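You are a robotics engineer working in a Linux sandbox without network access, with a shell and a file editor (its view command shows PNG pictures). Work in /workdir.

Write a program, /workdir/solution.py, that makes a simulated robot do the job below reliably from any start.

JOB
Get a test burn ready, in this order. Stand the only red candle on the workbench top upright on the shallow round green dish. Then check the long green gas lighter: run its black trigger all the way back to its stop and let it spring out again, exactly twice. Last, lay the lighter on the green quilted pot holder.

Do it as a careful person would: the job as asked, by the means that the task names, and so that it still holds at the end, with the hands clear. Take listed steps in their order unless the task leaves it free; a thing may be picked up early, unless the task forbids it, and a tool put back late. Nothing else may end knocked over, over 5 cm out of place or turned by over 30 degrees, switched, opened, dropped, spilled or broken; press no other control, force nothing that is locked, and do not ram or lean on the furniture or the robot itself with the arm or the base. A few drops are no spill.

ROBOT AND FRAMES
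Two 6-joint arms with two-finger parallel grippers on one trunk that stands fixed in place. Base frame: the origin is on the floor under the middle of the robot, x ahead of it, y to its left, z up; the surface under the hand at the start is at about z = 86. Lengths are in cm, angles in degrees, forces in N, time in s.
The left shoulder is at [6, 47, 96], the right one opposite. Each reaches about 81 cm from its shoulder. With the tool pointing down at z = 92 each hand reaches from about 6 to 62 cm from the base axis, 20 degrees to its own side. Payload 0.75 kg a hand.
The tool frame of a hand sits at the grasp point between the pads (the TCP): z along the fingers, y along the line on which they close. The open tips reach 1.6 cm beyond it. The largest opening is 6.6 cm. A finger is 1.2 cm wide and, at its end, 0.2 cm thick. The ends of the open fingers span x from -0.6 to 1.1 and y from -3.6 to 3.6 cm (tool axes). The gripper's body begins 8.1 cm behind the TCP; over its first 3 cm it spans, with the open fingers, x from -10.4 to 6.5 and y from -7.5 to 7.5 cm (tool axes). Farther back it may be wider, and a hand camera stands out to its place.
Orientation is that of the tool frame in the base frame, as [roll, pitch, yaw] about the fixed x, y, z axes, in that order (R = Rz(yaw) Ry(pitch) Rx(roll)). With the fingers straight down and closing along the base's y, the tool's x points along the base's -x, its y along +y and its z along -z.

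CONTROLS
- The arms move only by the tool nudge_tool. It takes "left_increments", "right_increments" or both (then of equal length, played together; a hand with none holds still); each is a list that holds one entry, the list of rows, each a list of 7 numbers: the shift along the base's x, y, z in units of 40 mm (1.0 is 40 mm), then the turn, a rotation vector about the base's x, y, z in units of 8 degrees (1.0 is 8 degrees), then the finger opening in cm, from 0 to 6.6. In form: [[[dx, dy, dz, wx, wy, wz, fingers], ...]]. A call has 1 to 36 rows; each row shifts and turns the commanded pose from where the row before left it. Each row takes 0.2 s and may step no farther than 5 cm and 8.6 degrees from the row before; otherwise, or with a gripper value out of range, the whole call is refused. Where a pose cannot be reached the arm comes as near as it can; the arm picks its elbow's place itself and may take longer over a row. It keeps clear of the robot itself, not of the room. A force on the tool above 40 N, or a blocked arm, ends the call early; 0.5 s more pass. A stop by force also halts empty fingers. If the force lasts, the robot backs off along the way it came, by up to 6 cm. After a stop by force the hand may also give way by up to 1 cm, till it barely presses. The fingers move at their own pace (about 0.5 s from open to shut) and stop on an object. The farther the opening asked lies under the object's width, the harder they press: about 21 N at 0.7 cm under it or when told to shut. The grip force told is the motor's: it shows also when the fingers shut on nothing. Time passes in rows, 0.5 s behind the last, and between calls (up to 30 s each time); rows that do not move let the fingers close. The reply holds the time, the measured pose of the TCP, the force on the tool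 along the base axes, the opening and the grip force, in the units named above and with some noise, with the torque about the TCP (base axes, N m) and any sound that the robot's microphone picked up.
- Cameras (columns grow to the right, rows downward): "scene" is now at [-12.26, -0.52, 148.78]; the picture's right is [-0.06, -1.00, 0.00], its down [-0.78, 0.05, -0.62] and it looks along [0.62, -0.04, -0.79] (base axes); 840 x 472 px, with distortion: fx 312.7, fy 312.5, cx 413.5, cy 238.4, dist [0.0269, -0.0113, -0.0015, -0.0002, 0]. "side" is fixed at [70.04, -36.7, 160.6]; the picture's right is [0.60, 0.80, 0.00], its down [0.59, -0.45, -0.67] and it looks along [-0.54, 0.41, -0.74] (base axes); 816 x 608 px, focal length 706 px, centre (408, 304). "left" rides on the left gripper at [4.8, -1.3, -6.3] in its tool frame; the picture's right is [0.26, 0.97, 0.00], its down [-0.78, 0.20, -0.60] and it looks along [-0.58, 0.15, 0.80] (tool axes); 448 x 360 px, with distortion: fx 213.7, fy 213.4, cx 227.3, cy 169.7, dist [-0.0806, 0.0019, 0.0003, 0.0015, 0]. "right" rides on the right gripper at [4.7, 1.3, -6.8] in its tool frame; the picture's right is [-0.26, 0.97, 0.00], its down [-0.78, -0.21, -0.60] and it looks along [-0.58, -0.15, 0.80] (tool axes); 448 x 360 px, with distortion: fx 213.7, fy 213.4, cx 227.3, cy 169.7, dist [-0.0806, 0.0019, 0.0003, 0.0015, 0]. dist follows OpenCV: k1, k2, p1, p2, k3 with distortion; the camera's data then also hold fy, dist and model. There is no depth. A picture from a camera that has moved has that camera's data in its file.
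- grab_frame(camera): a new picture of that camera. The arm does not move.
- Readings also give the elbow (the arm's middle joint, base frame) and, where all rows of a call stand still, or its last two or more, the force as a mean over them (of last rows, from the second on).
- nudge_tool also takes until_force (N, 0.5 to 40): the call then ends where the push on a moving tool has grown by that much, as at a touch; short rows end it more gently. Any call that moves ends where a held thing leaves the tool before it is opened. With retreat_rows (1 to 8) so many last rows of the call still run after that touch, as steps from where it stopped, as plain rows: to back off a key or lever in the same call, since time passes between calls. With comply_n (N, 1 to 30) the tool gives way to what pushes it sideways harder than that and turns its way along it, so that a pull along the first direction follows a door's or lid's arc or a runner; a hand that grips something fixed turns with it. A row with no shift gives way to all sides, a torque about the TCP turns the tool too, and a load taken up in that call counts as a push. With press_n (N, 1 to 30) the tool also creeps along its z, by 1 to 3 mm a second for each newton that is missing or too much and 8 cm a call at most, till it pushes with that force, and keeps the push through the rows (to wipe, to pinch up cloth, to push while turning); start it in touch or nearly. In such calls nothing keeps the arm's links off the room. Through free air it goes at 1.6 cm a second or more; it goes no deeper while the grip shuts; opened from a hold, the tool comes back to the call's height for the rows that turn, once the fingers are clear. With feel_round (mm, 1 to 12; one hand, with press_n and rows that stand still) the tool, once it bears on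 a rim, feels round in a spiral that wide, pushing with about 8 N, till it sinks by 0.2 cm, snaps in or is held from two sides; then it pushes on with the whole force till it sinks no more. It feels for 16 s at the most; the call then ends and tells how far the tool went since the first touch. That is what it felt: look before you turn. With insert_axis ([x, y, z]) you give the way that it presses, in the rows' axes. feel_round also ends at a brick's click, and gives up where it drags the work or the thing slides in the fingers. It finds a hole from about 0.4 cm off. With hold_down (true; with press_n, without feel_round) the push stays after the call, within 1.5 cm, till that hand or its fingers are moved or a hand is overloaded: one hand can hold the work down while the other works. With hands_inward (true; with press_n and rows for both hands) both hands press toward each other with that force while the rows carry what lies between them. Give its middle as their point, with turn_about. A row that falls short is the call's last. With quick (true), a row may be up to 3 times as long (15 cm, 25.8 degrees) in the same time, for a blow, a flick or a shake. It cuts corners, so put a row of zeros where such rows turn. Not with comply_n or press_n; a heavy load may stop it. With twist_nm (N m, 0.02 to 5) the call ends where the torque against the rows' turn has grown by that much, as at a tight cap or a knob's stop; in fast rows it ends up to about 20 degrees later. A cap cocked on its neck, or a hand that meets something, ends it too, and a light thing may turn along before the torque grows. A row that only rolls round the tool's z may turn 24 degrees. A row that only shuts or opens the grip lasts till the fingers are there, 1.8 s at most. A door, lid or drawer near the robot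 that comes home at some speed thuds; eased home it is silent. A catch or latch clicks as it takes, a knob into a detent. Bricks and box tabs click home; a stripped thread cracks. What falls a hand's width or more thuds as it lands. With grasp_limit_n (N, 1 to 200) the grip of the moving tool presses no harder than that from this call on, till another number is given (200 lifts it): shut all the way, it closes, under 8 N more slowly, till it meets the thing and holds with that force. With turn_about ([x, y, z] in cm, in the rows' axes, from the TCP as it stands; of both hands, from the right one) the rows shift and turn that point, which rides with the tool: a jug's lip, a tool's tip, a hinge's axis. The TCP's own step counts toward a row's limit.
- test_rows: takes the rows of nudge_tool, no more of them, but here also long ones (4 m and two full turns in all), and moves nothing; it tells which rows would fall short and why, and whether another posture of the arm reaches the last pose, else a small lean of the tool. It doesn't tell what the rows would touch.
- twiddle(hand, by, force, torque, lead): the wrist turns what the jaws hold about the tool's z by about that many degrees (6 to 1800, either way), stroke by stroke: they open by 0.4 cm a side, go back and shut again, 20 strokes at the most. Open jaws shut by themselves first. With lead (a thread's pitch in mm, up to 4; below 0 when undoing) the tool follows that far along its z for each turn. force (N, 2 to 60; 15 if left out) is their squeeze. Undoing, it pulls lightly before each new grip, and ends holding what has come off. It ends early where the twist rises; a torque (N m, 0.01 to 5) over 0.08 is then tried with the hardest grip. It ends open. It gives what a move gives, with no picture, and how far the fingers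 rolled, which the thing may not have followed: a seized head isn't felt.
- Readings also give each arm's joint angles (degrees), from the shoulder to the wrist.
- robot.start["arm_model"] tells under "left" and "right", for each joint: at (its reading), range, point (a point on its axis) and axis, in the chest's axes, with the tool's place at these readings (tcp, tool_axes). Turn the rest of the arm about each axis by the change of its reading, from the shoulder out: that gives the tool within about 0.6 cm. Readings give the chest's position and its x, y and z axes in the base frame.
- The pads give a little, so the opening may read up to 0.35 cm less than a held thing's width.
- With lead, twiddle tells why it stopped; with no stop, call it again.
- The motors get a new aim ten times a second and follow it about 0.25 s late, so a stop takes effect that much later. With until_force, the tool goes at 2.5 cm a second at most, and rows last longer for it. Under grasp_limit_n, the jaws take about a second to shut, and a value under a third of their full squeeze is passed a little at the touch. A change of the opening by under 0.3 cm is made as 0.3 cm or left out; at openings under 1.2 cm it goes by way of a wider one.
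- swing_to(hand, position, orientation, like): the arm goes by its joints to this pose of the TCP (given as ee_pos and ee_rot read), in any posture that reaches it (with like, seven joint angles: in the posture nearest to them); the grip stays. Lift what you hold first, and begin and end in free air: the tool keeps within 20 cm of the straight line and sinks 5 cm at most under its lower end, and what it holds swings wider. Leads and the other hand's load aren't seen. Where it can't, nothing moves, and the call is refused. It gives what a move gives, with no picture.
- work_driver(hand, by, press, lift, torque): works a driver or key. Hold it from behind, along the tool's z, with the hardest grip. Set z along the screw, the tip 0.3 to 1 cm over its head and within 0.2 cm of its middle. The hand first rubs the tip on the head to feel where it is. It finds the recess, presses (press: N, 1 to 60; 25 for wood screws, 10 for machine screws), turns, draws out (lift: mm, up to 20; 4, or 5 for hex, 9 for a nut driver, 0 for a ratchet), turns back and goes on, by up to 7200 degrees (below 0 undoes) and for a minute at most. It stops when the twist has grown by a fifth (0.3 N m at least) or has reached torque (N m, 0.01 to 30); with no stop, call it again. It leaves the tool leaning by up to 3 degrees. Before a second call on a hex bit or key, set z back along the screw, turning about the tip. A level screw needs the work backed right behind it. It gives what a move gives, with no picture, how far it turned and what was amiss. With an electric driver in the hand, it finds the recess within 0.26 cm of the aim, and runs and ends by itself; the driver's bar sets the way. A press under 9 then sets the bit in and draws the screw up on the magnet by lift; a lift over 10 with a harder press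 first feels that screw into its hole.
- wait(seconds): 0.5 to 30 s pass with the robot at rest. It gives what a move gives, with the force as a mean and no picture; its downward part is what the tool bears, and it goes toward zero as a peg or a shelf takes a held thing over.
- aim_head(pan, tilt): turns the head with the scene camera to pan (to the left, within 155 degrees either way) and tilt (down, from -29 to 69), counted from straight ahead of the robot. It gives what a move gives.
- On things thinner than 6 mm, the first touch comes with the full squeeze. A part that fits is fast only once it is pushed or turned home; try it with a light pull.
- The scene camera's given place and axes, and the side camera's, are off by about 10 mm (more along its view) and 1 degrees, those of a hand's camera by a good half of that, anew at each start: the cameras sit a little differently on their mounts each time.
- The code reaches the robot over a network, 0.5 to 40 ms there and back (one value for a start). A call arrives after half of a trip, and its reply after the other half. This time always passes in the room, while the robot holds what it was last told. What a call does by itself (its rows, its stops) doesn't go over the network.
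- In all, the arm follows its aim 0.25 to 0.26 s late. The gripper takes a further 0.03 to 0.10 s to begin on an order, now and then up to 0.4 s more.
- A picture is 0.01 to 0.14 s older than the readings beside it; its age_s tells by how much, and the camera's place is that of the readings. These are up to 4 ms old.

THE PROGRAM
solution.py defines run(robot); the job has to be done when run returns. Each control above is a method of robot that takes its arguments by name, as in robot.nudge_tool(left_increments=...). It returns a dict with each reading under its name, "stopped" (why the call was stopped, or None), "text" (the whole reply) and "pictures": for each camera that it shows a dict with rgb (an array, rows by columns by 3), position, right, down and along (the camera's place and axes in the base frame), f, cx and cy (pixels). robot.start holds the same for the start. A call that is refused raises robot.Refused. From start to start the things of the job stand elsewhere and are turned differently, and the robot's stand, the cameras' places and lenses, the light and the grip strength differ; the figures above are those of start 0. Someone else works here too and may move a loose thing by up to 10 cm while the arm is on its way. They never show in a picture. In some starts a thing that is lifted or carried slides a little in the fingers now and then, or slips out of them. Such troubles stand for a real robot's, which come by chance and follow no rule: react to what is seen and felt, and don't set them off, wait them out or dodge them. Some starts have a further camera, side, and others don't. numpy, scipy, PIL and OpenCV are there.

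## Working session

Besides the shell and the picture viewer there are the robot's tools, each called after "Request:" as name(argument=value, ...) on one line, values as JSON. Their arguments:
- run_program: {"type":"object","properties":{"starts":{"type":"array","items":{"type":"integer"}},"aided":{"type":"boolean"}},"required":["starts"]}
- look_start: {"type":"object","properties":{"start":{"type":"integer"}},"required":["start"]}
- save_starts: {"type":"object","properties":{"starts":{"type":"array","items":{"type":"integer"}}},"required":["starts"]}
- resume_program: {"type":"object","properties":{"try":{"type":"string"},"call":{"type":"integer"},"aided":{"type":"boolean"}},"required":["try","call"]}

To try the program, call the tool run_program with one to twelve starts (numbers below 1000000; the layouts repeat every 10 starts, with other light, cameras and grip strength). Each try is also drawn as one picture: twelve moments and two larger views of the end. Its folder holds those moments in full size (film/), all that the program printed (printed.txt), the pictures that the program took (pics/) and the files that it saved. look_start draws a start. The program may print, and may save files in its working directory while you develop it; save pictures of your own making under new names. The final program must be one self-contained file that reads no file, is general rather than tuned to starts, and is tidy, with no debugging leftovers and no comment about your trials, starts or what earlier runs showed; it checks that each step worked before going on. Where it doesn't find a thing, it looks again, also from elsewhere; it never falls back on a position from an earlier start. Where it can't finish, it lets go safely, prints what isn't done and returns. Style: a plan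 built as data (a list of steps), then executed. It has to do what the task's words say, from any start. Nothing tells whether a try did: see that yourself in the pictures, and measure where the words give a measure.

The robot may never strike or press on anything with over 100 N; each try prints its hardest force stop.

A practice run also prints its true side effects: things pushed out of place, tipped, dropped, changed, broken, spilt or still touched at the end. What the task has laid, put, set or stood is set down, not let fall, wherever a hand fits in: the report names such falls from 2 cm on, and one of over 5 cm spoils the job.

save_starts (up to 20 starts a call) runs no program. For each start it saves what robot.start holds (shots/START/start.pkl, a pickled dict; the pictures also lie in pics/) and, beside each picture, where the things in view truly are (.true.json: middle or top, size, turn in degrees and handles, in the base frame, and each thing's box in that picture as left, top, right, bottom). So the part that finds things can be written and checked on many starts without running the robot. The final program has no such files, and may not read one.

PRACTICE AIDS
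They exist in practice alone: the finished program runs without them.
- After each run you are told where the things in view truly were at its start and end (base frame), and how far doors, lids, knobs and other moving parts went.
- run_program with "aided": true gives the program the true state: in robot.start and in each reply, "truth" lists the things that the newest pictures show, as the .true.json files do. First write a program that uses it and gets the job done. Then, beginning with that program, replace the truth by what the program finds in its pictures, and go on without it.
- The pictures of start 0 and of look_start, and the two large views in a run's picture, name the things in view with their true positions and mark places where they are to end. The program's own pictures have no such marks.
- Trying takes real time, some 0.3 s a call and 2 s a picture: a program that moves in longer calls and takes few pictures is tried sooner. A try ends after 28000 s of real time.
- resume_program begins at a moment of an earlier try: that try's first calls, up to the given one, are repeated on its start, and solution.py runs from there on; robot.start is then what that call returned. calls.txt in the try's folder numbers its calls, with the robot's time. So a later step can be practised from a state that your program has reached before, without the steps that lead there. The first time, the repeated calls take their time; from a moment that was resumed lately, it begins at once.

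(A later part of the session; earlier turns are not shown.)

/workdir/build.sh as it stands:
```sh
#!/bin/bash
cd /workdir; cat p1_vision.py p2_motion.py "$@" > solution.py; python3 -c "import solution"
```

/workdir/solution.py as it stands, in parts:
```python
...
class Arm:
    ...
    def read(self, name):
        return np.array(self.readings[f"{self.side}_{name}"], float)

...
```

```bash
cd /workdir && sed -n 1,330p p2_motion.py
```

```text
# ---------------------------------------------------------------- arms

OPEN = 6.6
STILL = (np.zeros(3), np.zeros(3))
HAND_LENGTH, ARM_LENGTH = 20.0, 60.6
GRIPPER_BODY = grid([-10.4, 6.5], [-7.5, 7.5], [-8.1])
JOINT_STIFFNESS = np.array([43, 265, 1, 227, 10.4, 37.1, 10.4])  # N m per radian
PARKED = {"left": (30.0, 66.0, 106.0), "right": (30.0, -60.0, 106.0)}
TRAVEL_Z = 101.0


class Trouble(Exception):
    """Something did not go as meant; the step may be tried again."""


def orient(heading, lean=0.0, toward=None):
    """Tool axes with the camera facing `heading` and the fingers leaning from straight down."""
    toward = heading if toward is None else toward
    upright = np.array([-direction(heading), direction(heading + 90), -UP]).T
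    return rot(np.cross(direction(toward), UP) * lean) @ upright


def heading_and_lean(axes):
    """Split tool axes into a heading and the rotation vector of their lean."""
    swing = np.cross(-UP, axes[:, 2])
    lean = swing / max(norm(swing), 1e-9) * angle_between(-UP, axes[:, 2])
    return angle_of(-(rot(-lean) @ axes)[:, 0]), lean


class Arm:
    """One arm with its gripper and camera."""

    def __init__(self, robot, readings, side):
        self.robot, self.readings, self.side = robot, readings, side
        self.model = {key: np.array(value) for key, value in robot.start["arm_model"][side].items()}
        self.shoulder = robot.start["chest position"] + self.model["point"][1]
        self.opening = OPEN
        self.mount, self.mount_quality = None, -1.0
        self.parked, self.holding = False, False

    def read(self, name):
        return np.array(self.readings[f"{self.side}_{name}"], float)

    def pose(self):
        return self.read("ee_pos"), Rotation.from_euler("xyz", self.read("ee_rot"), degrees=True).as_matrix()

    def point(self, local):
        position, axes = self.pose()
        return position + axes @ local

    def bearing(self, point):
        return angle_of(point - self.shoulder)

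    def roll(self, point, axes):
        return wrap(heading_and_lean(axes)[0] - self.bearing(point - HAND_LENGTH * axes[:, 2]))

    def strain(self, position, axes, easy_reach=52.5):
        """How awkward a tool pose is; infinite where the arm cannot work."""
        wrist = position - HAND_LENGTH * axes[:, 2] - self.shoulder
        reach, roll = norm(wrist), abs(self.roll(position, axes))
        if reach > ARM_LENGTH - 3 or roll > 160 or (GRIPPER_BODY @ axes[2]).min() < -1.2:
            return np.inf
        slope = np.arcsin(wrist[2] / reach) - np.arccos(reach / ARM_LENGTH)
        bend = angle_between(direction(angle_of(wrist)) * np.cos(slope) + UP * np.sin(slope), axes[:, 2])
        excess = np.array([(reach - easy_reach) / 1.3, (18 - norm(flat(wrist))) / 2, (roll - 135) / 6,
                           (25 - bend) / 5, (bend - 105) / 5])
        return np.inf if bend > 122 else float((np.maximum(excess, 0) ** 2).sum())

    def give(self, force):
        """Shift and turn of the commanded pose that make the fingertip push with a force."""
        turned, offset, axes, points = np.eye(3), np.zeros(3), [], []
        changes = self.read("joint angles") - self.model["at"]
        for axis, point, change in zip(self.model["axis"], self.model["point"], changes):
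            axes.append(turned @ axis)
            points.append(turned @ point + offset)
            turned = turned @ rot(axis * change)
            offset = points[-1] - turned @ point
        tcp = turned @ self.model["tcp"] + offset
        tip = tcp + turned @ self.model["tool_axes"].T @ FINGERTIP
        bends = np.cross(axes, tip - points) / 100 @ force / JOINT_STIFFNESS
        return bends @ np.cross(axes, tcp - points), np.degrees(bends @ axes)

    def play(self, steps, **options):
        """Send (shift, turn) steps; returns why they were stopped, if they were."""
        rows = [[float(v) for v in (*shift / 4, *turn / 8, self.opening)] for shift, turn in steps]
        self.parked = False
        for first in range(0, len(rows), 36):
            increments = {f"{self.side}_increments": [rows[first:first + 36]]}
            self.readings.update(self.robot.nudge_tool(**increments, **options))
            if self.holding and (self.read("opening") < 1 or "left the tool" in self.readings["text"]):
                self.holding = False
                if self.read("opening") > 0.12:  # a candle may be left hanging by its wick
                    self.set_down(1.5, 2.0)
                raise Trouble("it slipped out of the fingers")
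            if self.readings["stopped"]:
                break
        return self.readings["stopped"]

    def steps_to(self, position, axes, pace):
        """Steps along a straight line, turning the way round that the wrist allows."""
        here, now = self.pose()
        (heading, lean), (end_heading, end_lean) = heading_and_lean(now), heading_and_lean(axes)
        roughly = self.roll(position, axes) - self.roll(here, now) + self.bearing(position) - self.bearing(here)
        turn = roughly + wrap(end_heading - heading - roughly)
        count = int(np.ceil(max(1, norm(position - here) / pace, (abs(turn) + norm(end_lean - lean)) / 7.5)))
        steps = []
        for share in np.arange(1, count + 1) / count:
            then = rot(lean + share * (end_lean - lean)) @ orient(heading + share * turn)
            steps.append(((position - here) / count, rotvec(then @ now.T)))
            now = then
        return steps

    def move(self, target, axes=None, local=(0, 0, 0), pace=1.5, within=0.4):
        """Bring a point of the tool to a target, making up for what the soft joints lag."""
        axes = self.pose()[1] if axes is None else axes
        stops = 0
        for attempt in range(12):
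            if attempt >= 2 and norm(rotvec(axes @ self.pose()[1].T)) < 5:
                axes = self.pose()[1]
            stops += bool(self.play(self.steps_to(target - axes @ local, axes, pace)))
            miss = norm(target - self.point(local))
            if stops > 2 or (miss < within and not self.readings["stopped"]):
                break
        if miss > within + 1:
            raise Trouble(f"the {self.side} hand could not get there")

    def grip(self, opening):
        self.opening = opening
        self.play([STILL])

    def carry(self, target, axes, local, within):
        """Move in short legs, so that the load keeps its height while the arm's sag changes."""
        position, now = self.pose()
        steps = self.steps_to(target - axes @ local, axes, 1.5)
        for count, (shift, turn) in enumerate(steps[:-2]):
            position, now = position + shift, rot(turn) @ now
            if count % 6 == 2:
                self.move(position, now, within=2.5)
        self.move(target, axes, local, within=within)

    def rise(self):
        position = self.pose()[0]
        if position[2] < TRAVEL_Z - 3:
            inward = 0.4 * (TRAVEL_Z - position[2]) * ramp(norm(position - self.shoulder), 40, 55)
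            self.move(flat(position) + TRAVEL_Z * UP - inward * direction(self.bearing(position)), within=3)

    def park(self):
        if not self.parked:
            self.rise()
            self.opening = OPEN
            self.move(np.array(PARKED[self.side]), orient(0), pace=3.5, within=4)
            self.parked = True
            if self.mount_quality < 0.8:
                self.picture()

    def set_down(self, gap, doubt):
        """Lower what is held, expected to land after `gap` give or take `doubt`, and ease off."""
        start = self.pose()[0]
        idle = 0.0
        for _ in range(int((gap + doubt + 6) / 0.3)):
            before = self.pose()[0]
            if self.play([(0.5 * flat(start - before) - 0.3 * UP, np.zeros(3))]):
                return
            height = self.pose()[0][2]
            idle = idle + 0.3 if before[2] - height < 0.1 else 0.0
            left = gap - (start[2] - height)
            borne = self.read("ft_force")[2] > (15 if left < doubt else 26)
            if left < -doubt or (idle and borne) or idle > 3:
                break
        self.play([(min(idle + 0.3, 1.2) * UP, np.zeros(3))])

    def let_go(self):
        """Open the fingers a little and lift them off whatever stands between them."""
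        self.holding = False
        if self.opening == 0:
            self.grip(min(OPEN, self.read("opening") + 2.4))
        position = self.pose()[0]
        if position[2] < TRAVEL_Z - 6:
            self.move(position + 4 * UP, pace=1, within=2)

    def picture(self):
        """A hand camera picture with the fingers hidden; open fingers also calibrate the mount."""
        picture = Picture(self.robot.grab_frame(camera=self.side)["pictures"][self.side])
        position, axes = self.pose()
        opening = float(self.read("opening"))
        if self.mount_quality < 0.8 and self.opening == OPEN:
            *mount, quality = calibrate_mount(picture, (picture.position - position) @ axes,
                                              axes.T @ picture.axes, opening)
            if quality > self.mount_quality:
                self.mount, self.mount_quality = mount, quality
        picture.position, picture.axes = position + axes @ self.mount[0], axes @ self.mount[1]
        picture.pivot = position
        for side in (-1, 1):
            for part in (finger_corners(opening, side, 1.5), (KNUCKLE + [0, opening / 2, 0]) * [1, side, 1]):
                picture.hide(picture.project(position + part @ axes.T))
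        return picture


# ---------------------------------------------------------------- ways to handle the things

# `hold` is where the thing's origin lies in the tool frame. `turn` and `shift` take the thing to
# its rest: `offset` from the middle of its support or, with none, on the bench for a new grip.
Grip = namedtuple("Grip", "cost arm axes hold turn shift offset", defaults=(None,) * 6)
NO_GRIP = Grip(np.inf)
CARRY_HEIGHT = 3.8


def tip_reach(axes):
    """How far the fingertips' lowest corner lies below their middle."""
    return 0.2 + 0.6 * norm(flat(axes[:, 2]))


class Candle:
    name, shape, long_axis, widths, opening = "red candle", CANDLE, 2, (3.0, 4.4), OPEN
    support, support_top, may_be_off = "green dish", DISH_FLOOR, 1.8
    find, find_support = staticmethod(find_candle), staticmethod(find_dish)

    @staticmethod
    def grips(candle, arm):
        """(cost, tool axes, hold) of each way to take it."""
        if candle.axes[2, 2] > 0.7:
            for aside, lean in grid([-20, 0, 20], range(16, 49, 4)):
                axes = orient(arm.bearing(candle.position) + aside, lean)
                yield (aside / 20) ** 2 + (lean / 12) ** 2, axes, np.array([0.25, 0, 0.8]) - 1.2 * UP @ axes
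        else:
            for half_turn, lean, aside in grid([0, 180], [-38, -25, -12, 0, 12, 24, 36, 48], [-18, 0, 18]):
                axes = rot(aside * candle.axes[:, 2]) @ orient(angle_of(candle.axes[:, 2]) + half_turn, lean)
                yield (lean / 20) ** 2 + (aside / 5) ** 2, axes, np.array([0.25, 0, 1.1])

    @staticmethod
    def rests(candle, dish):
        """(cost, turn, offset) of each way to put it on its support."""
        upright = np.eye(3) if candle.axes[2, 2] > 0.7 else rot(90 * np.cross(candle.axes[:, 2], UP))
        for yaw in range(-180, 180, 15):
            yield (yaw / 60) ** 2, rot(UP * yaw) @ upright, np.zeros(3)


class Lighter:
    name, shape, long_axis, widths, opening = "lighter", LIGHTER, 0, (1.5, 3.2), 5.2
    support, support_top, may_be_off = "pot holder", HOLDER_TOP, 5.2
    find, find_support = staticmethod(find_lighter), staticmethod(find_holder)

    @staticmethod
    def grips(lighter, arm):
        """By the body, behind the trigger; farther behind it when it faces a finger."""
        behind = lighter.axes[:, 0] * (0 if lighter.axes[2, 2] > 0.7 else 1.2)
        for half_turn, lean in grid([0, 180], range(-28, 41, 4)):
            axes = orient(angle_of(-lighter.axes[:, 0]) + half_turn, lean)
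            hold = FINGERTIP + (behind + (0.55 - tip_reach(axes)) * UP) @ axes
            blind = half_turn / 180 * (1 + (max(lean - 16, 0) / 4) ** 2)  # the butt hides the pot holder
            yield blind + (lean / 12) ** 2, axes, hold

    @staticmethod
    def rests(lighter, holder):
        """Best along a diagonal, with the barrel kept away from the things at the back."""
        for turn in range(-120, 121, 5):
            yaw = wrap(angle_of(lighter.axes[:, 0]) + turn)
            askew = abs(wrap(yaw - angle_of(holder.axes[:, 0]) - 45, 90))
            cost = (turn / 50) ** 2 + (askew / 15) ** 2 + (max(0, 75 - abs(yaw)) / 8) ** 2
            yield cost, rot(UP * turn), (askew / 30 - 3.3) * direction(yaw)


def cheapest(grips):
    return min(grips, key=lambda grip: grip.cost, default=NO_GRIP)


def resting_height(thing, axes):
    return thing.shape[0][0][:, np.abs(axes[2]).argmax()].max()


def plan_carry(arms, thing, sighting, place, rests):
    """The easiest grip with which one hand takes a thing to one of the rests round a place."""
    grips = []
    for arm in arms:
        for cost, axes, hold in thing.grips(sighting, arm):
            start = sighting.position - axes @ hold
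            cost += arm.strain(start, axes)
            for extra, turn, offset in rests if cost < np.inf else []:
                shift = flat(place + offset - sighting.position)
                end = sighting.position + shift + CARRY_HEIGHT * UP - turn @ axes @ hold
                rolled = arm.roll(end, turn @ axes) - arm.roll(start, axes)
                strain = arm.strain(end, turn @ axes, 50)
                if abs(rolled) < 180 and strain < 16:
                    grips.append(Grip(cost + extra + strain + (rolled / 90) ** 2, arm, axes, hold, turn, shift, offset))
    return cheapest(grips)


def plan_delivery(arms, thing, sighting, support):
    return plan_carry(arms, thing, sighting, support.position, list(thing.rests(sighting, support)))


def plan_relay(arms, thing, sighting, support, taken):
    """A grip that turns a thing where it is, or puts it beside its support, ready for a new grip."""
    inward = np.array([1, -np.sign(support.position[1]), 1])
    places = [sighting.position, *(support.position + grid([-2, 2], range(11, 48, 6), [0]) * inward)]
    yaws = [0] if sighting.axes[2, thing.long_axis] > 0.7 else range(-135, 136, 45)
    grips = []
    for place in places:
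        for yaw in yaws:
            turn = rot(UP * yaw)
            moved = Sighting(flat(place) + sighting.position[2] * UP, turn @ sighting.axes, sighting.quality)
            covered = footprint(thing, moved)
            room = gaps(covered, taken).min()
            unknown = (covered[:, 0] > support.position[0] + 5) & (gaps(covered, footprint(thing, sighting)) > 2.5)
            if room < 3 or unknown.any():
                continue
            first = plan_carry(arms, thing, sighting, place, [((yaw / 90) ** 2, turn, np.zeros(3))])
            cost = 5 + first.cost + 0.5 * max(0, 8 - room) ** 2
            if cost < cheapest(grips).cost:
                grips.append(first._replace(cost=cost + plan_delivery(arms, thing, moved, support).cost, offset=None))
    return cheapest(grips)


def follow(picture, thing, last):
    """A thing where it was last seen or, failing that, wherever it is now."""
    again = fit_shape(picture, thing.shape, last.position, last.axes)
    found = thing.find(picture) if again.quality < 0.78 else None
    return best_of([again, found or again], 0.55)


def footprint(thing, sighting):
    """Points along a thing's long axis."""
    stations = np.linspace(-5, 15, 9) if thing is Lighter else np.linspace(-2, 2, 3)
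    return sighting.position + np.outer(stations, sighting.axes[:, thing.long_axis])


def gaps(points, others):
    """How far each point lies from the nearest of the others, seen from above."""
```

```bash
cd /workdir && sed -n '331,$p' p2_motion.py
```

```text
    return np.linalg.norm(points[:, None, :2] - others[:, :2], axis=2).min(1)


def plan_press(arms, lighter):
    """The easiest pose in which the fingers can shut above the trigger."""
    spot = lighter.axes[:, 0] * TRIGGER_TOP[0] + (TRIGGER_TOP[2] + 1.9) * UP
    grips = []
    for arm in arms:
        for half_turn, lean in grid([0, 180], range(0, 46, 3)):
            axes = orient(angle_of(-lighter.axes[:, 0]) + half_turn, lean, arm.bearing(lighter.position + spot))
            hold = FINGERTIP - spot @ axes
            cost = half_turn / 60 + (lean / 12) ** 2 + arm.strain(lighter.position - axes @ hold, axes, 50)
            grips.append(Grip(cost, arm, axes, hold, np.eye(3)))
    return cheapest(grips)


# ---------------------------------------------------------------- the work

HEAD_VIEWS = ((5, 52), (-20, 56), (30, 56), (5, 38))
PRESS_FORCES = (4, 8, 12, 15, 18, 21, 24, 27, 30)
LOOKOUTS = ((42, -18), (24, -26), (24, -5), (24, 12), (24, 34), (42, 18))


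class Worker:
    """The robot's skills, and the checks of their results."""

    def __init__(self, robot):
        self.robot = robot
        self.readings = dict(robot.start)
        self.arms = [Arm(robot, self.readings, side) for side in ("left", "right")]
        self.head = None
        self.lighter = None
        self.strokes, self.short_strokes = 0, 0

    # Looking

    def park(self, but=None):
        for arm in self.arms:
            if arm is not but:
                arm.park()

    def head_picture(self, view=HEAD_VIEWS[0]):
        if view != self.head:
            self.readings.update(self.robot.aim_head(pan=view[0], tilt=view[1]))
            self.head = view
        return Picture(self.robot.grab_frame(camera="scene")["pictures"]["scene"])

    def views(self):
        """Pictures of the bench from one place after another."""
        self.park()
        for view in HEAD_VIEWS:
            yield self.head_picture(view)
        for place in LOOKOUTS:
            arm = min(self.arms, key=lambda arm: norm(arm.shoulder[:2] - place))
            self.park(but=arm)
            arm.move(np.array([*place, TRAVEL_Z + 5]), orient(0), pace=3, within=3)
            yield arm.picture()

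    def locate(self, find, name):
        for picture in self.views():
            sighting = find(picture)
            if sighting:
                return sighting
        raise Trouble(f"the {name} is nowhere to be seen")

    def taken_places(self, thing, support):
        """Points on the bench that a thing must not be put down on."""
        other = Lighter if thing is Candle else Candle
        sighting = other.find(next(self.views()))
        rim = support.position + np.vstack([ring(radius, 0, 12) for radius in (2, 6)])
        return np.vstack([rim, footprint(other, sighting)]) if sighting else rim

    def close_in(self, thing, sighting, plan, standoffs):
        """Go up to a thing look by look; plan anew whenever it is not as it was last seen."""
        for _ in range(6):
            grip = plan(sighting)
            if grip.cost == np.inf:
                raise Trouble(f"the {thing.name} is out of reach")
            arm, back = grip.arm, np.array([-0.2, 0, 1])
            self.park(but=arm)
            hover = sighting.position - grip.axes @ (grip.hold + standoffs[0] * back)
            if norm(hover - arm.pose()[0]) > 12 or norm(rotvec(grip.axes @ arm.pose()[1].T)) > 20:
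                arm.rise()
                arm.move(flat(hover) + max(hover[2], TRAVEL_Z - 2) * UP, grip.axes, pace=3, within=3)
            arm.opening = OPEN
            for standoff in standoffs:
                arm.move(sighting.position, grip.axes, grip.hold + standoff * back, within=0.2 + standoff / 10)
                picture = arm.picture()
                seen = thing.find(picture) if standoff == standoffs[0] else follow(picture, thing, sighting)
                if seen is None:
                    sighting = self.locate(thing.find, thing.name)
                    break
                was, now = sighting.axes[:, thing.long_axis], seen.axes[:, thing.long_axis]
                moved, sighting = norm(seen.position - sighting.position), seen
                if moved > 1 + 0.45 * standoff or angle_between(was, now) > 15:
                    break
                swivel = rot(UP * np.degrees(np.arcsin(np.cross(was, now)[2])))
                grip = grip._replace(axes=swivel @ grip.axes, turn=grip.turn @ swivel.T)
            else:
                return grip, sighting
        raise Trouble(f"the {thing.name} could not be made out from close by")

    # Moving things

    def put(self, thing):
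        """Take a thing to its support, by way of the bench where one grip cannot do it."""
        for _ in range(3):
            support = self.locate(thing.find_support, thing.support)

            def plan(sighting):
                grip = plan_delivery(self.arms, thing, sighting, support)
                if grip.cost < 35:
                    return grip
                taken = self.taken_places(thing, support)
                return cheapest([grip, plan_relay(self.arms, thing, sighting, support, taken)])

            grip, sighting = self.close_in(thing, self.locate(thing.find, thing.name), plan, (11, 6, 3.2))
            self.pick_up(thing, grip, sighting)
            if grip.offset is not None:
                self.deliver(thing, grip, sighting)
                return
            self.put_on_bench(grip, sighting.position + grip.shift, grip.turn)
        raise Trouble(f"no grip takes the {thing.name} to the {thing.support}")

    def pick_up(self, thing, grip, sighting):
        arm = grip.arm
        arm.opening = thing.opening
        arm.move(sighting.position, grip.axes, grip.hold + [-0.5, 0, 2.5], within=0.3)
        arm.move(sighting.position, grip.axes, grip.hold, pace=0.8, within=0.2)
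        seen = fit_shape(arm.picture(), thing.shape, sighting.position, sighting.axes)
        if seen.quality < 0.4 or norm(flat(seen.position - sighting.position)) > 1.5:
            raise Trouble(f"the {thing.name} is no longer between the fingers")
        arm.grip(0)
        if not thing.widths[0] < arm.read("opening") < thing.widths[1]:
            arm.grip(thing.opening)
            raise Trouble(f"the fingers did not close on the {thing.name}")
        arm.holding = True
        arm.move(sighting.position + (CARRY_HEIGHT - 0.5) * UP, grip.axes, grip.hold, pace=1, within=0.8)

    def put_on_bench(self, grip, place, turn):
        grip.arm.carry(place + CARRY_HEIGHT * UP, turn @ grip.axes, grip.hold, within=0.8)
        grip.arm.set_down(grip.arm.point(grip.hold)[2] - place[2], 1.2)
        grip.arm.let_go()

    def deliver(self, thing, grip, origin):
        """Carry a thing over its support, aim with the hand camera and set it down."""
        arm, hold = grip.arm, grip.hold
        axes, in_hand = grip.turn @ grip.axes, grip.axes.T @ origin.axes
        height = resting_height(thing, axes @ in_hand)
        offset = grip.offset + (thing.support_top + height) * UP
        bench = min(origin.position[2] - resting_height(thing, origin.axes), BENCH_Z + 0.8)
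        if grip.turn[2, 2] < 0.7:  # tipping the hand over changes the error of its height reading
            bench = BENCH_Z + 1.2
        place = flat(origin.position + grip.shift) + (bench + offset[2]) * UP
        for_a_view = -grip.offset - 2.3 * height * flat(axes[:, 2]) * (axes[2, 0] < 0)
        high, low = (CARRY_HEIGHT - thing.support_top) * UP + for_a_view, 1.6 * UP
        hover = high
        for _ in range(8):
            if arm.strain(place + hover - axes @ hold, axes) == np.inf:
                break
            arm.carry(place + hover, axes, hold, within=0.8 if hover is high else 0.3)
            picture = arm.picture()
            position, now = arm.pose()
            held = fit_shape(picture, thing.shape, arm.point(hold), now @ in_hand, free_tilt=6)
            if held.quality > 0.6 and norm(held.position - arm.point(hold)) < 2.5:
                hold = (held.position - position) @ now
            picture.hide_shape(thing.shape, held)
            support = thing.find_support(picture)
            glimpse = support or thing.find_support(self.head_picture())
            if glimpse is None:
                break
            place = glimpse.position + offset
            miss = norm(flat(place + hover - arm.point(hold)))
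            if support and hover is low and miss < 0.7:
                arm.set_down(arm.point(hold)[2] - place[2], 0.6)
                arm.let_go()
                return
            if hover is low and miss > 2.5:
                arm.move(position + high - low, within=0.8)
            hover = low if support and miss <= 2.5 else high
        self.put_on_bench(grip, origin.position, np.eye(3))
        raise Trouble(f"the {thing.support} could not be reached and made out from above")

    def is_in_place(self, thing):
        """Whether a thing rests on the middle of its support, as seen by a hand above it or the head."""
        def pictures():
            for arm in self.arms:
                if not arm.parked:
                    position, axes = arm.pose()
                    arm.opening = OPEN
                    arm.move(position + axes @ [2, 0, -6] + UP, within=2.5)
                    yield arm.picture()
            yield from self.views()

        for picture in pictures():
            sighting = thing.find(picture)
            if sighting:
                picture.hide_shape(thing.shape, sighting)
                support = thing.find_support(picture)
                if support:
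                    return (norm(flat(sighting.position - support.position)) < thing.may_be_off
                            and (thing is Lighter or sighting.axes[2, 2] > 0.7))
        return False

    # The trigger

    def work_trigger(self, count):
        """Make the stroke of this number, unless its click has been heard already."""
        if self.strokes >= count:
            return
        lighter, self.lighter = self.lighter or self.locate(find_lighter, Lighter.name), None
        grip, lighter = self.close_in(Lighter, lighter, lambda seen: plan_press(self.arms, seen), (9, 4.5, 1.5, 0))
        if lighter.axes[2, 2] < 0.7:
            raise Trouble("the trigger does not face up")
        top = lighter.position + lighter.axes @ TRIGGER_TOP + tip_reach(grip.axes) * UP
        grip.arm.grip(0)
        grip.arm.move(top + 0.6 * UP, local=FINGERTIP, pace=0.4, within=0.2)
        self.stroke(grip.arm, top)
        self.lighter = lighter

    def stroke(self, arm, top):
        """Push ever harder until the trigger has clicked and sinks no more, then lift clear of it."""
        axes = arm.pose()[1]
        force, click_force, at_stop = 0, None, False
        for harder in PRESS_FORCES:
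            before = arm.point(FINGERTIP)
            shift, turn = arm.give((force - harder) * UP)
            force = harder
            stopped = arm.play([(flat(shift + top - before) / 3, turn / 3)] * 3 + [STILL] * 4,
                               press_n=force, insert_axis=[0, 0, -1])
            tip = arm.point(FINGERTIP)
            if click_force is None and "heard: click" in self.readings["text"]:
                click_force = force
                self.strokes += 1
            if click_force:
                at_stop = force > 1.3 * click_force and before[2] - tip[2] < 0.025
                astray = top[2] - tip[2] > TRIGGER_TRAVEL + 0.6
            else:
                astray = top[2] - tip[2] > TRIGGER_TRAVEL + 0.2 or norm(flat(top - tip)) > 0.6 or force > 20
            if at_stop or astray or stopped:
                break
        if click_force and not at_stop and force < 1.6 * click_force:
            self.short_strokes += 1
        if not stopped:
            shift, turn = arm.give(force * UP)
            arm.play([(shift / 4, turn / 4)] * 4 + [(0.8 * UP, np.zeros(3))] * 3)
        arm.move(top + 2.5 * UP, axes, FINGERTIP, pace=0.8, within=1.2)

    def has_stroked(self, count):
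        return self.strokes >= count

    # Ending

    def make_safe(self):
        """Set down whatever is still held and take the hands away."""
        for arm in self.arms:
            try:
                if arm.holding:
                    arm.set_down(CARRY_HEIGHT, 1.5)
                arm.let_go()
                arm.park()
            except (Trouble, self.robot.Refused) as trouble:
                print(f"The {arm.side} hand is not clear: {trouble}")

    def finish(self, things):
        """Take the hands away and put back whatever has left its place."""
        self.park()
        for thing in things:
            if not self.is_in_place(thing):
                self.put(thing)
            self.park()

    def is_finished(self, things):
        finished = all(self.is_in_place(thing) for thing in things)
        self.park()
        return finished


# ---------------------------------------------------------------- the plan

Step = namedtuple("Step", "words action check subject tries")
PLAN = [
    Step("stand the red candle on the dish", Worker.put, Worker.is_in_place, Candle, 6),
    Step("work the trigger the first time", Worker.work_trigger, Worker.has_stroked, 1, 4),
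    Step("work the trigger the second time", Worker.work_trigger, Worker.has_stroked, 2, 4),
    Step("lay the lighter on the pot holder", Worker.put, Worker.is_in_place, Lighter, 6),
    Step("leave both in place with the hands clear", Worker.finish, Worker.is_finished, (Candle, Lighter), 2),
]


def carry_out(worker, step):
    """Try a step until its check passes."""
    for _ in range(step.tries):
        try:
            step.action(worker, step.subject)
            if step.check(worker, step.subject):
                return True
            raise Trouble("the check did not pass")
        except (Trouble, worker.robot.Refused) as trouble:
            print(f"Trying to {step.words}: {trouble}")
            worker.make_safe()
    return False


def run(robot):
    worker = Worker(robot)
    for index, step in enumerate(PLAN):
        if not carry_out(worker, step):
            print("Not done: " + "; ".join(later.words for later in PLAN[index:]))
            return
    if worker.short_strokes:
        print("Not sure: the trigger clicked twice, but its stop was not felt each time.")
    else:
        print("Done.")
```

```bash
cd /workdir && ./build.sh && awk 'length>120' solution.py; python3 - <<'E'
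import ast,re
src=open('solution.py').read()
t=ast.parse(src)
names=set()
for n in ast.walk(t):
    if isinstance(n,(ast.FunctionDef,ast.ClassDef)): names.add(n.name)
    if isinstance(n,ast.Name) and isinstance(n.ctx,ast.Store): names.add(n.id)
    if isinstance(n,ast.Attribute) and isinstance(n.ctx,ast.Store): names.add(n.attr)
print([n for n in names if len(re.findall(r'\b'+n+r'\b',src))<2])
E
grep -n "truth\|open(\|pickle\|imwrite" solution.py; cat shim.py
```

```text
['run']


# ================= development shim (not part of the final file)
import pickle, traceback, time
_LOG=[];_OUT=[];_T={};_S={'r':None,'max':0}
def _p(*a): _OUT.append(' '.join(str(np.round(x,2).tolist()) if isinstance(x,(np.ndarray,float,np.floating)) else str(x) for x in a))
class _Robot:
    def __init__(s,r): s._r=r;s.start=r.start;s.Refused=r.Refused;s._u(r.start)
    def _u(s,r):
        for t in r.get('truth',[]): _T[t['name']]=t
        if 'left_ee_pos' in r: _S['r']={k:v for k,v in r.items() if k not in('truth','pictures','arm_model')}
    def __getattr__(s,n):
        def f(**k):
            _S['n']=_S.get('n',0)+1
            r=getattr(s._r,n)(**k);s._u(r)
            st=[x.name for x in traceback.extract_stack()]
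            tag='/'.join(x for x in st if x in('park','locate','close_in','pick_up','deliver','put_on_bench','set_down','let_go','is_in_place','stroke','make_safe','grip','finish')) or 'aim'
            if n=='grab_frame': _LOG.append(dict(tag=tag,cam=k['camera'],p=r['pictures'][k['camera']],r=_S['r'],T=dict(_T)));_p(_S['n'],'PIC',len(_LOG)-1,tag,k['camera'])
            elif n=='nudge_tool':
                h='left' if 'left_increments' in k else 'right';x=[]
                if _T:
                    t=_T.get('red candle' if _S.get('step',0)==0 else 'long gas lighter',{});x=[t.get('centre'),t.get('yaw'),t.get('tilt'),_T.get('lighter trigger',{}).get('now')]
                _p(_S['n'],tag,h[0],len(k[h+'_increments'][0]),k.get('press_n',''),r[h+'_ee_pos'],r[h+'_ee_rot'],r[h+'_ft_force'],r[h+'_opening'],'|',*x,'STOP '+r['stopped'][:90] if r['stopped'] else '',*[l for l in r['text'].split('\n') if 'heard' in l])
            return r
        return f
def _wrapfind(f,name):
    def g(p):
        s=f(p);t=_T.get(name)
        _LOG[-1].setdefault('found',{})[name]=tuple(s) if s else None
        c=None
        if t:
            c=np.array(t['centre'],float)
            if name=='long gas lighter': c=c-5.055*direction(t['yaw']+90)
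            elif name=='red candle': c[2]-=.6*(t['tilt']<45)
            else: c[2]=86
        _p('   FIND',name,*(('q',s.quality,s.position,'x',s.axes[:,0],'z',s.axes[:,2],'err',s.position-c if t else '') if s else ('NONE',c)))
        return s
    return g
find_candle=_wrapfind(find_candle,'red candle');find_dish=_wrapfind(find_dish,'candle dish');find_holder=_wrapfind(find_holder,'pot holder');find_lighter=_wrapfind(find_lighter,'long gas lighter')
Candle.find=staticmethod(find_candle);Candle.find_support=staticmethod(find_dish);Lighter.find=staticmethod(find_lighter);Lighter.find_support=staticmethod(find_holder)
_fit=fit_shape
def fit_shape(p,sh,pos,ax,**k):
    s=_fit(p,sh,pos,ax,**k)
    if not traceback.extract_stack()[-2].name.startswith(('find','<')): _p('   FIT q',s.quality,s.position-pos)
    return s
_ci=Worker.close_in
def _close_in(self,thing,s,plan,so):
    def pl(x):
        g=plan(x)
        if g.arm: _p('   PLAN',thing.name,g.cost,g.arm.side,'head',heading_and_lean(g.axes)[0],'lean',norm(heading_and_lean(g.axes)[1]),'roll',g.arm.roll(x.position,g.axes),'turn',rotvec(g.turn) if g.turn is not None else '',g.shift,g.offset)
        return g
    return _ci(self,thing,s,pl,so)
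Worker.close_in=_close_in
_co=carry_out
def carry_out(w,st):
    _S['step']=0 if st.subject is Candle else 1;_S['w']=w;_p('STEP',st.words);return _co(w,st)
_run=run
def run(robot):
    r=_Robot(robot)
    try:
        if '_before' in globals(): r=_before(r)
        _run(r)
    finally:
        w=_S.get('w');M={a.side:a.mount for a in w.arms} if w else {}
        if w: _p('MOUNT',[a.mount_quality for a in w.arms])
        open('out.txt','w').write('\n'.join(_OUT)+'\n');pickle.dump((_LOG,M,None),open('log.pkl','wb'))
```

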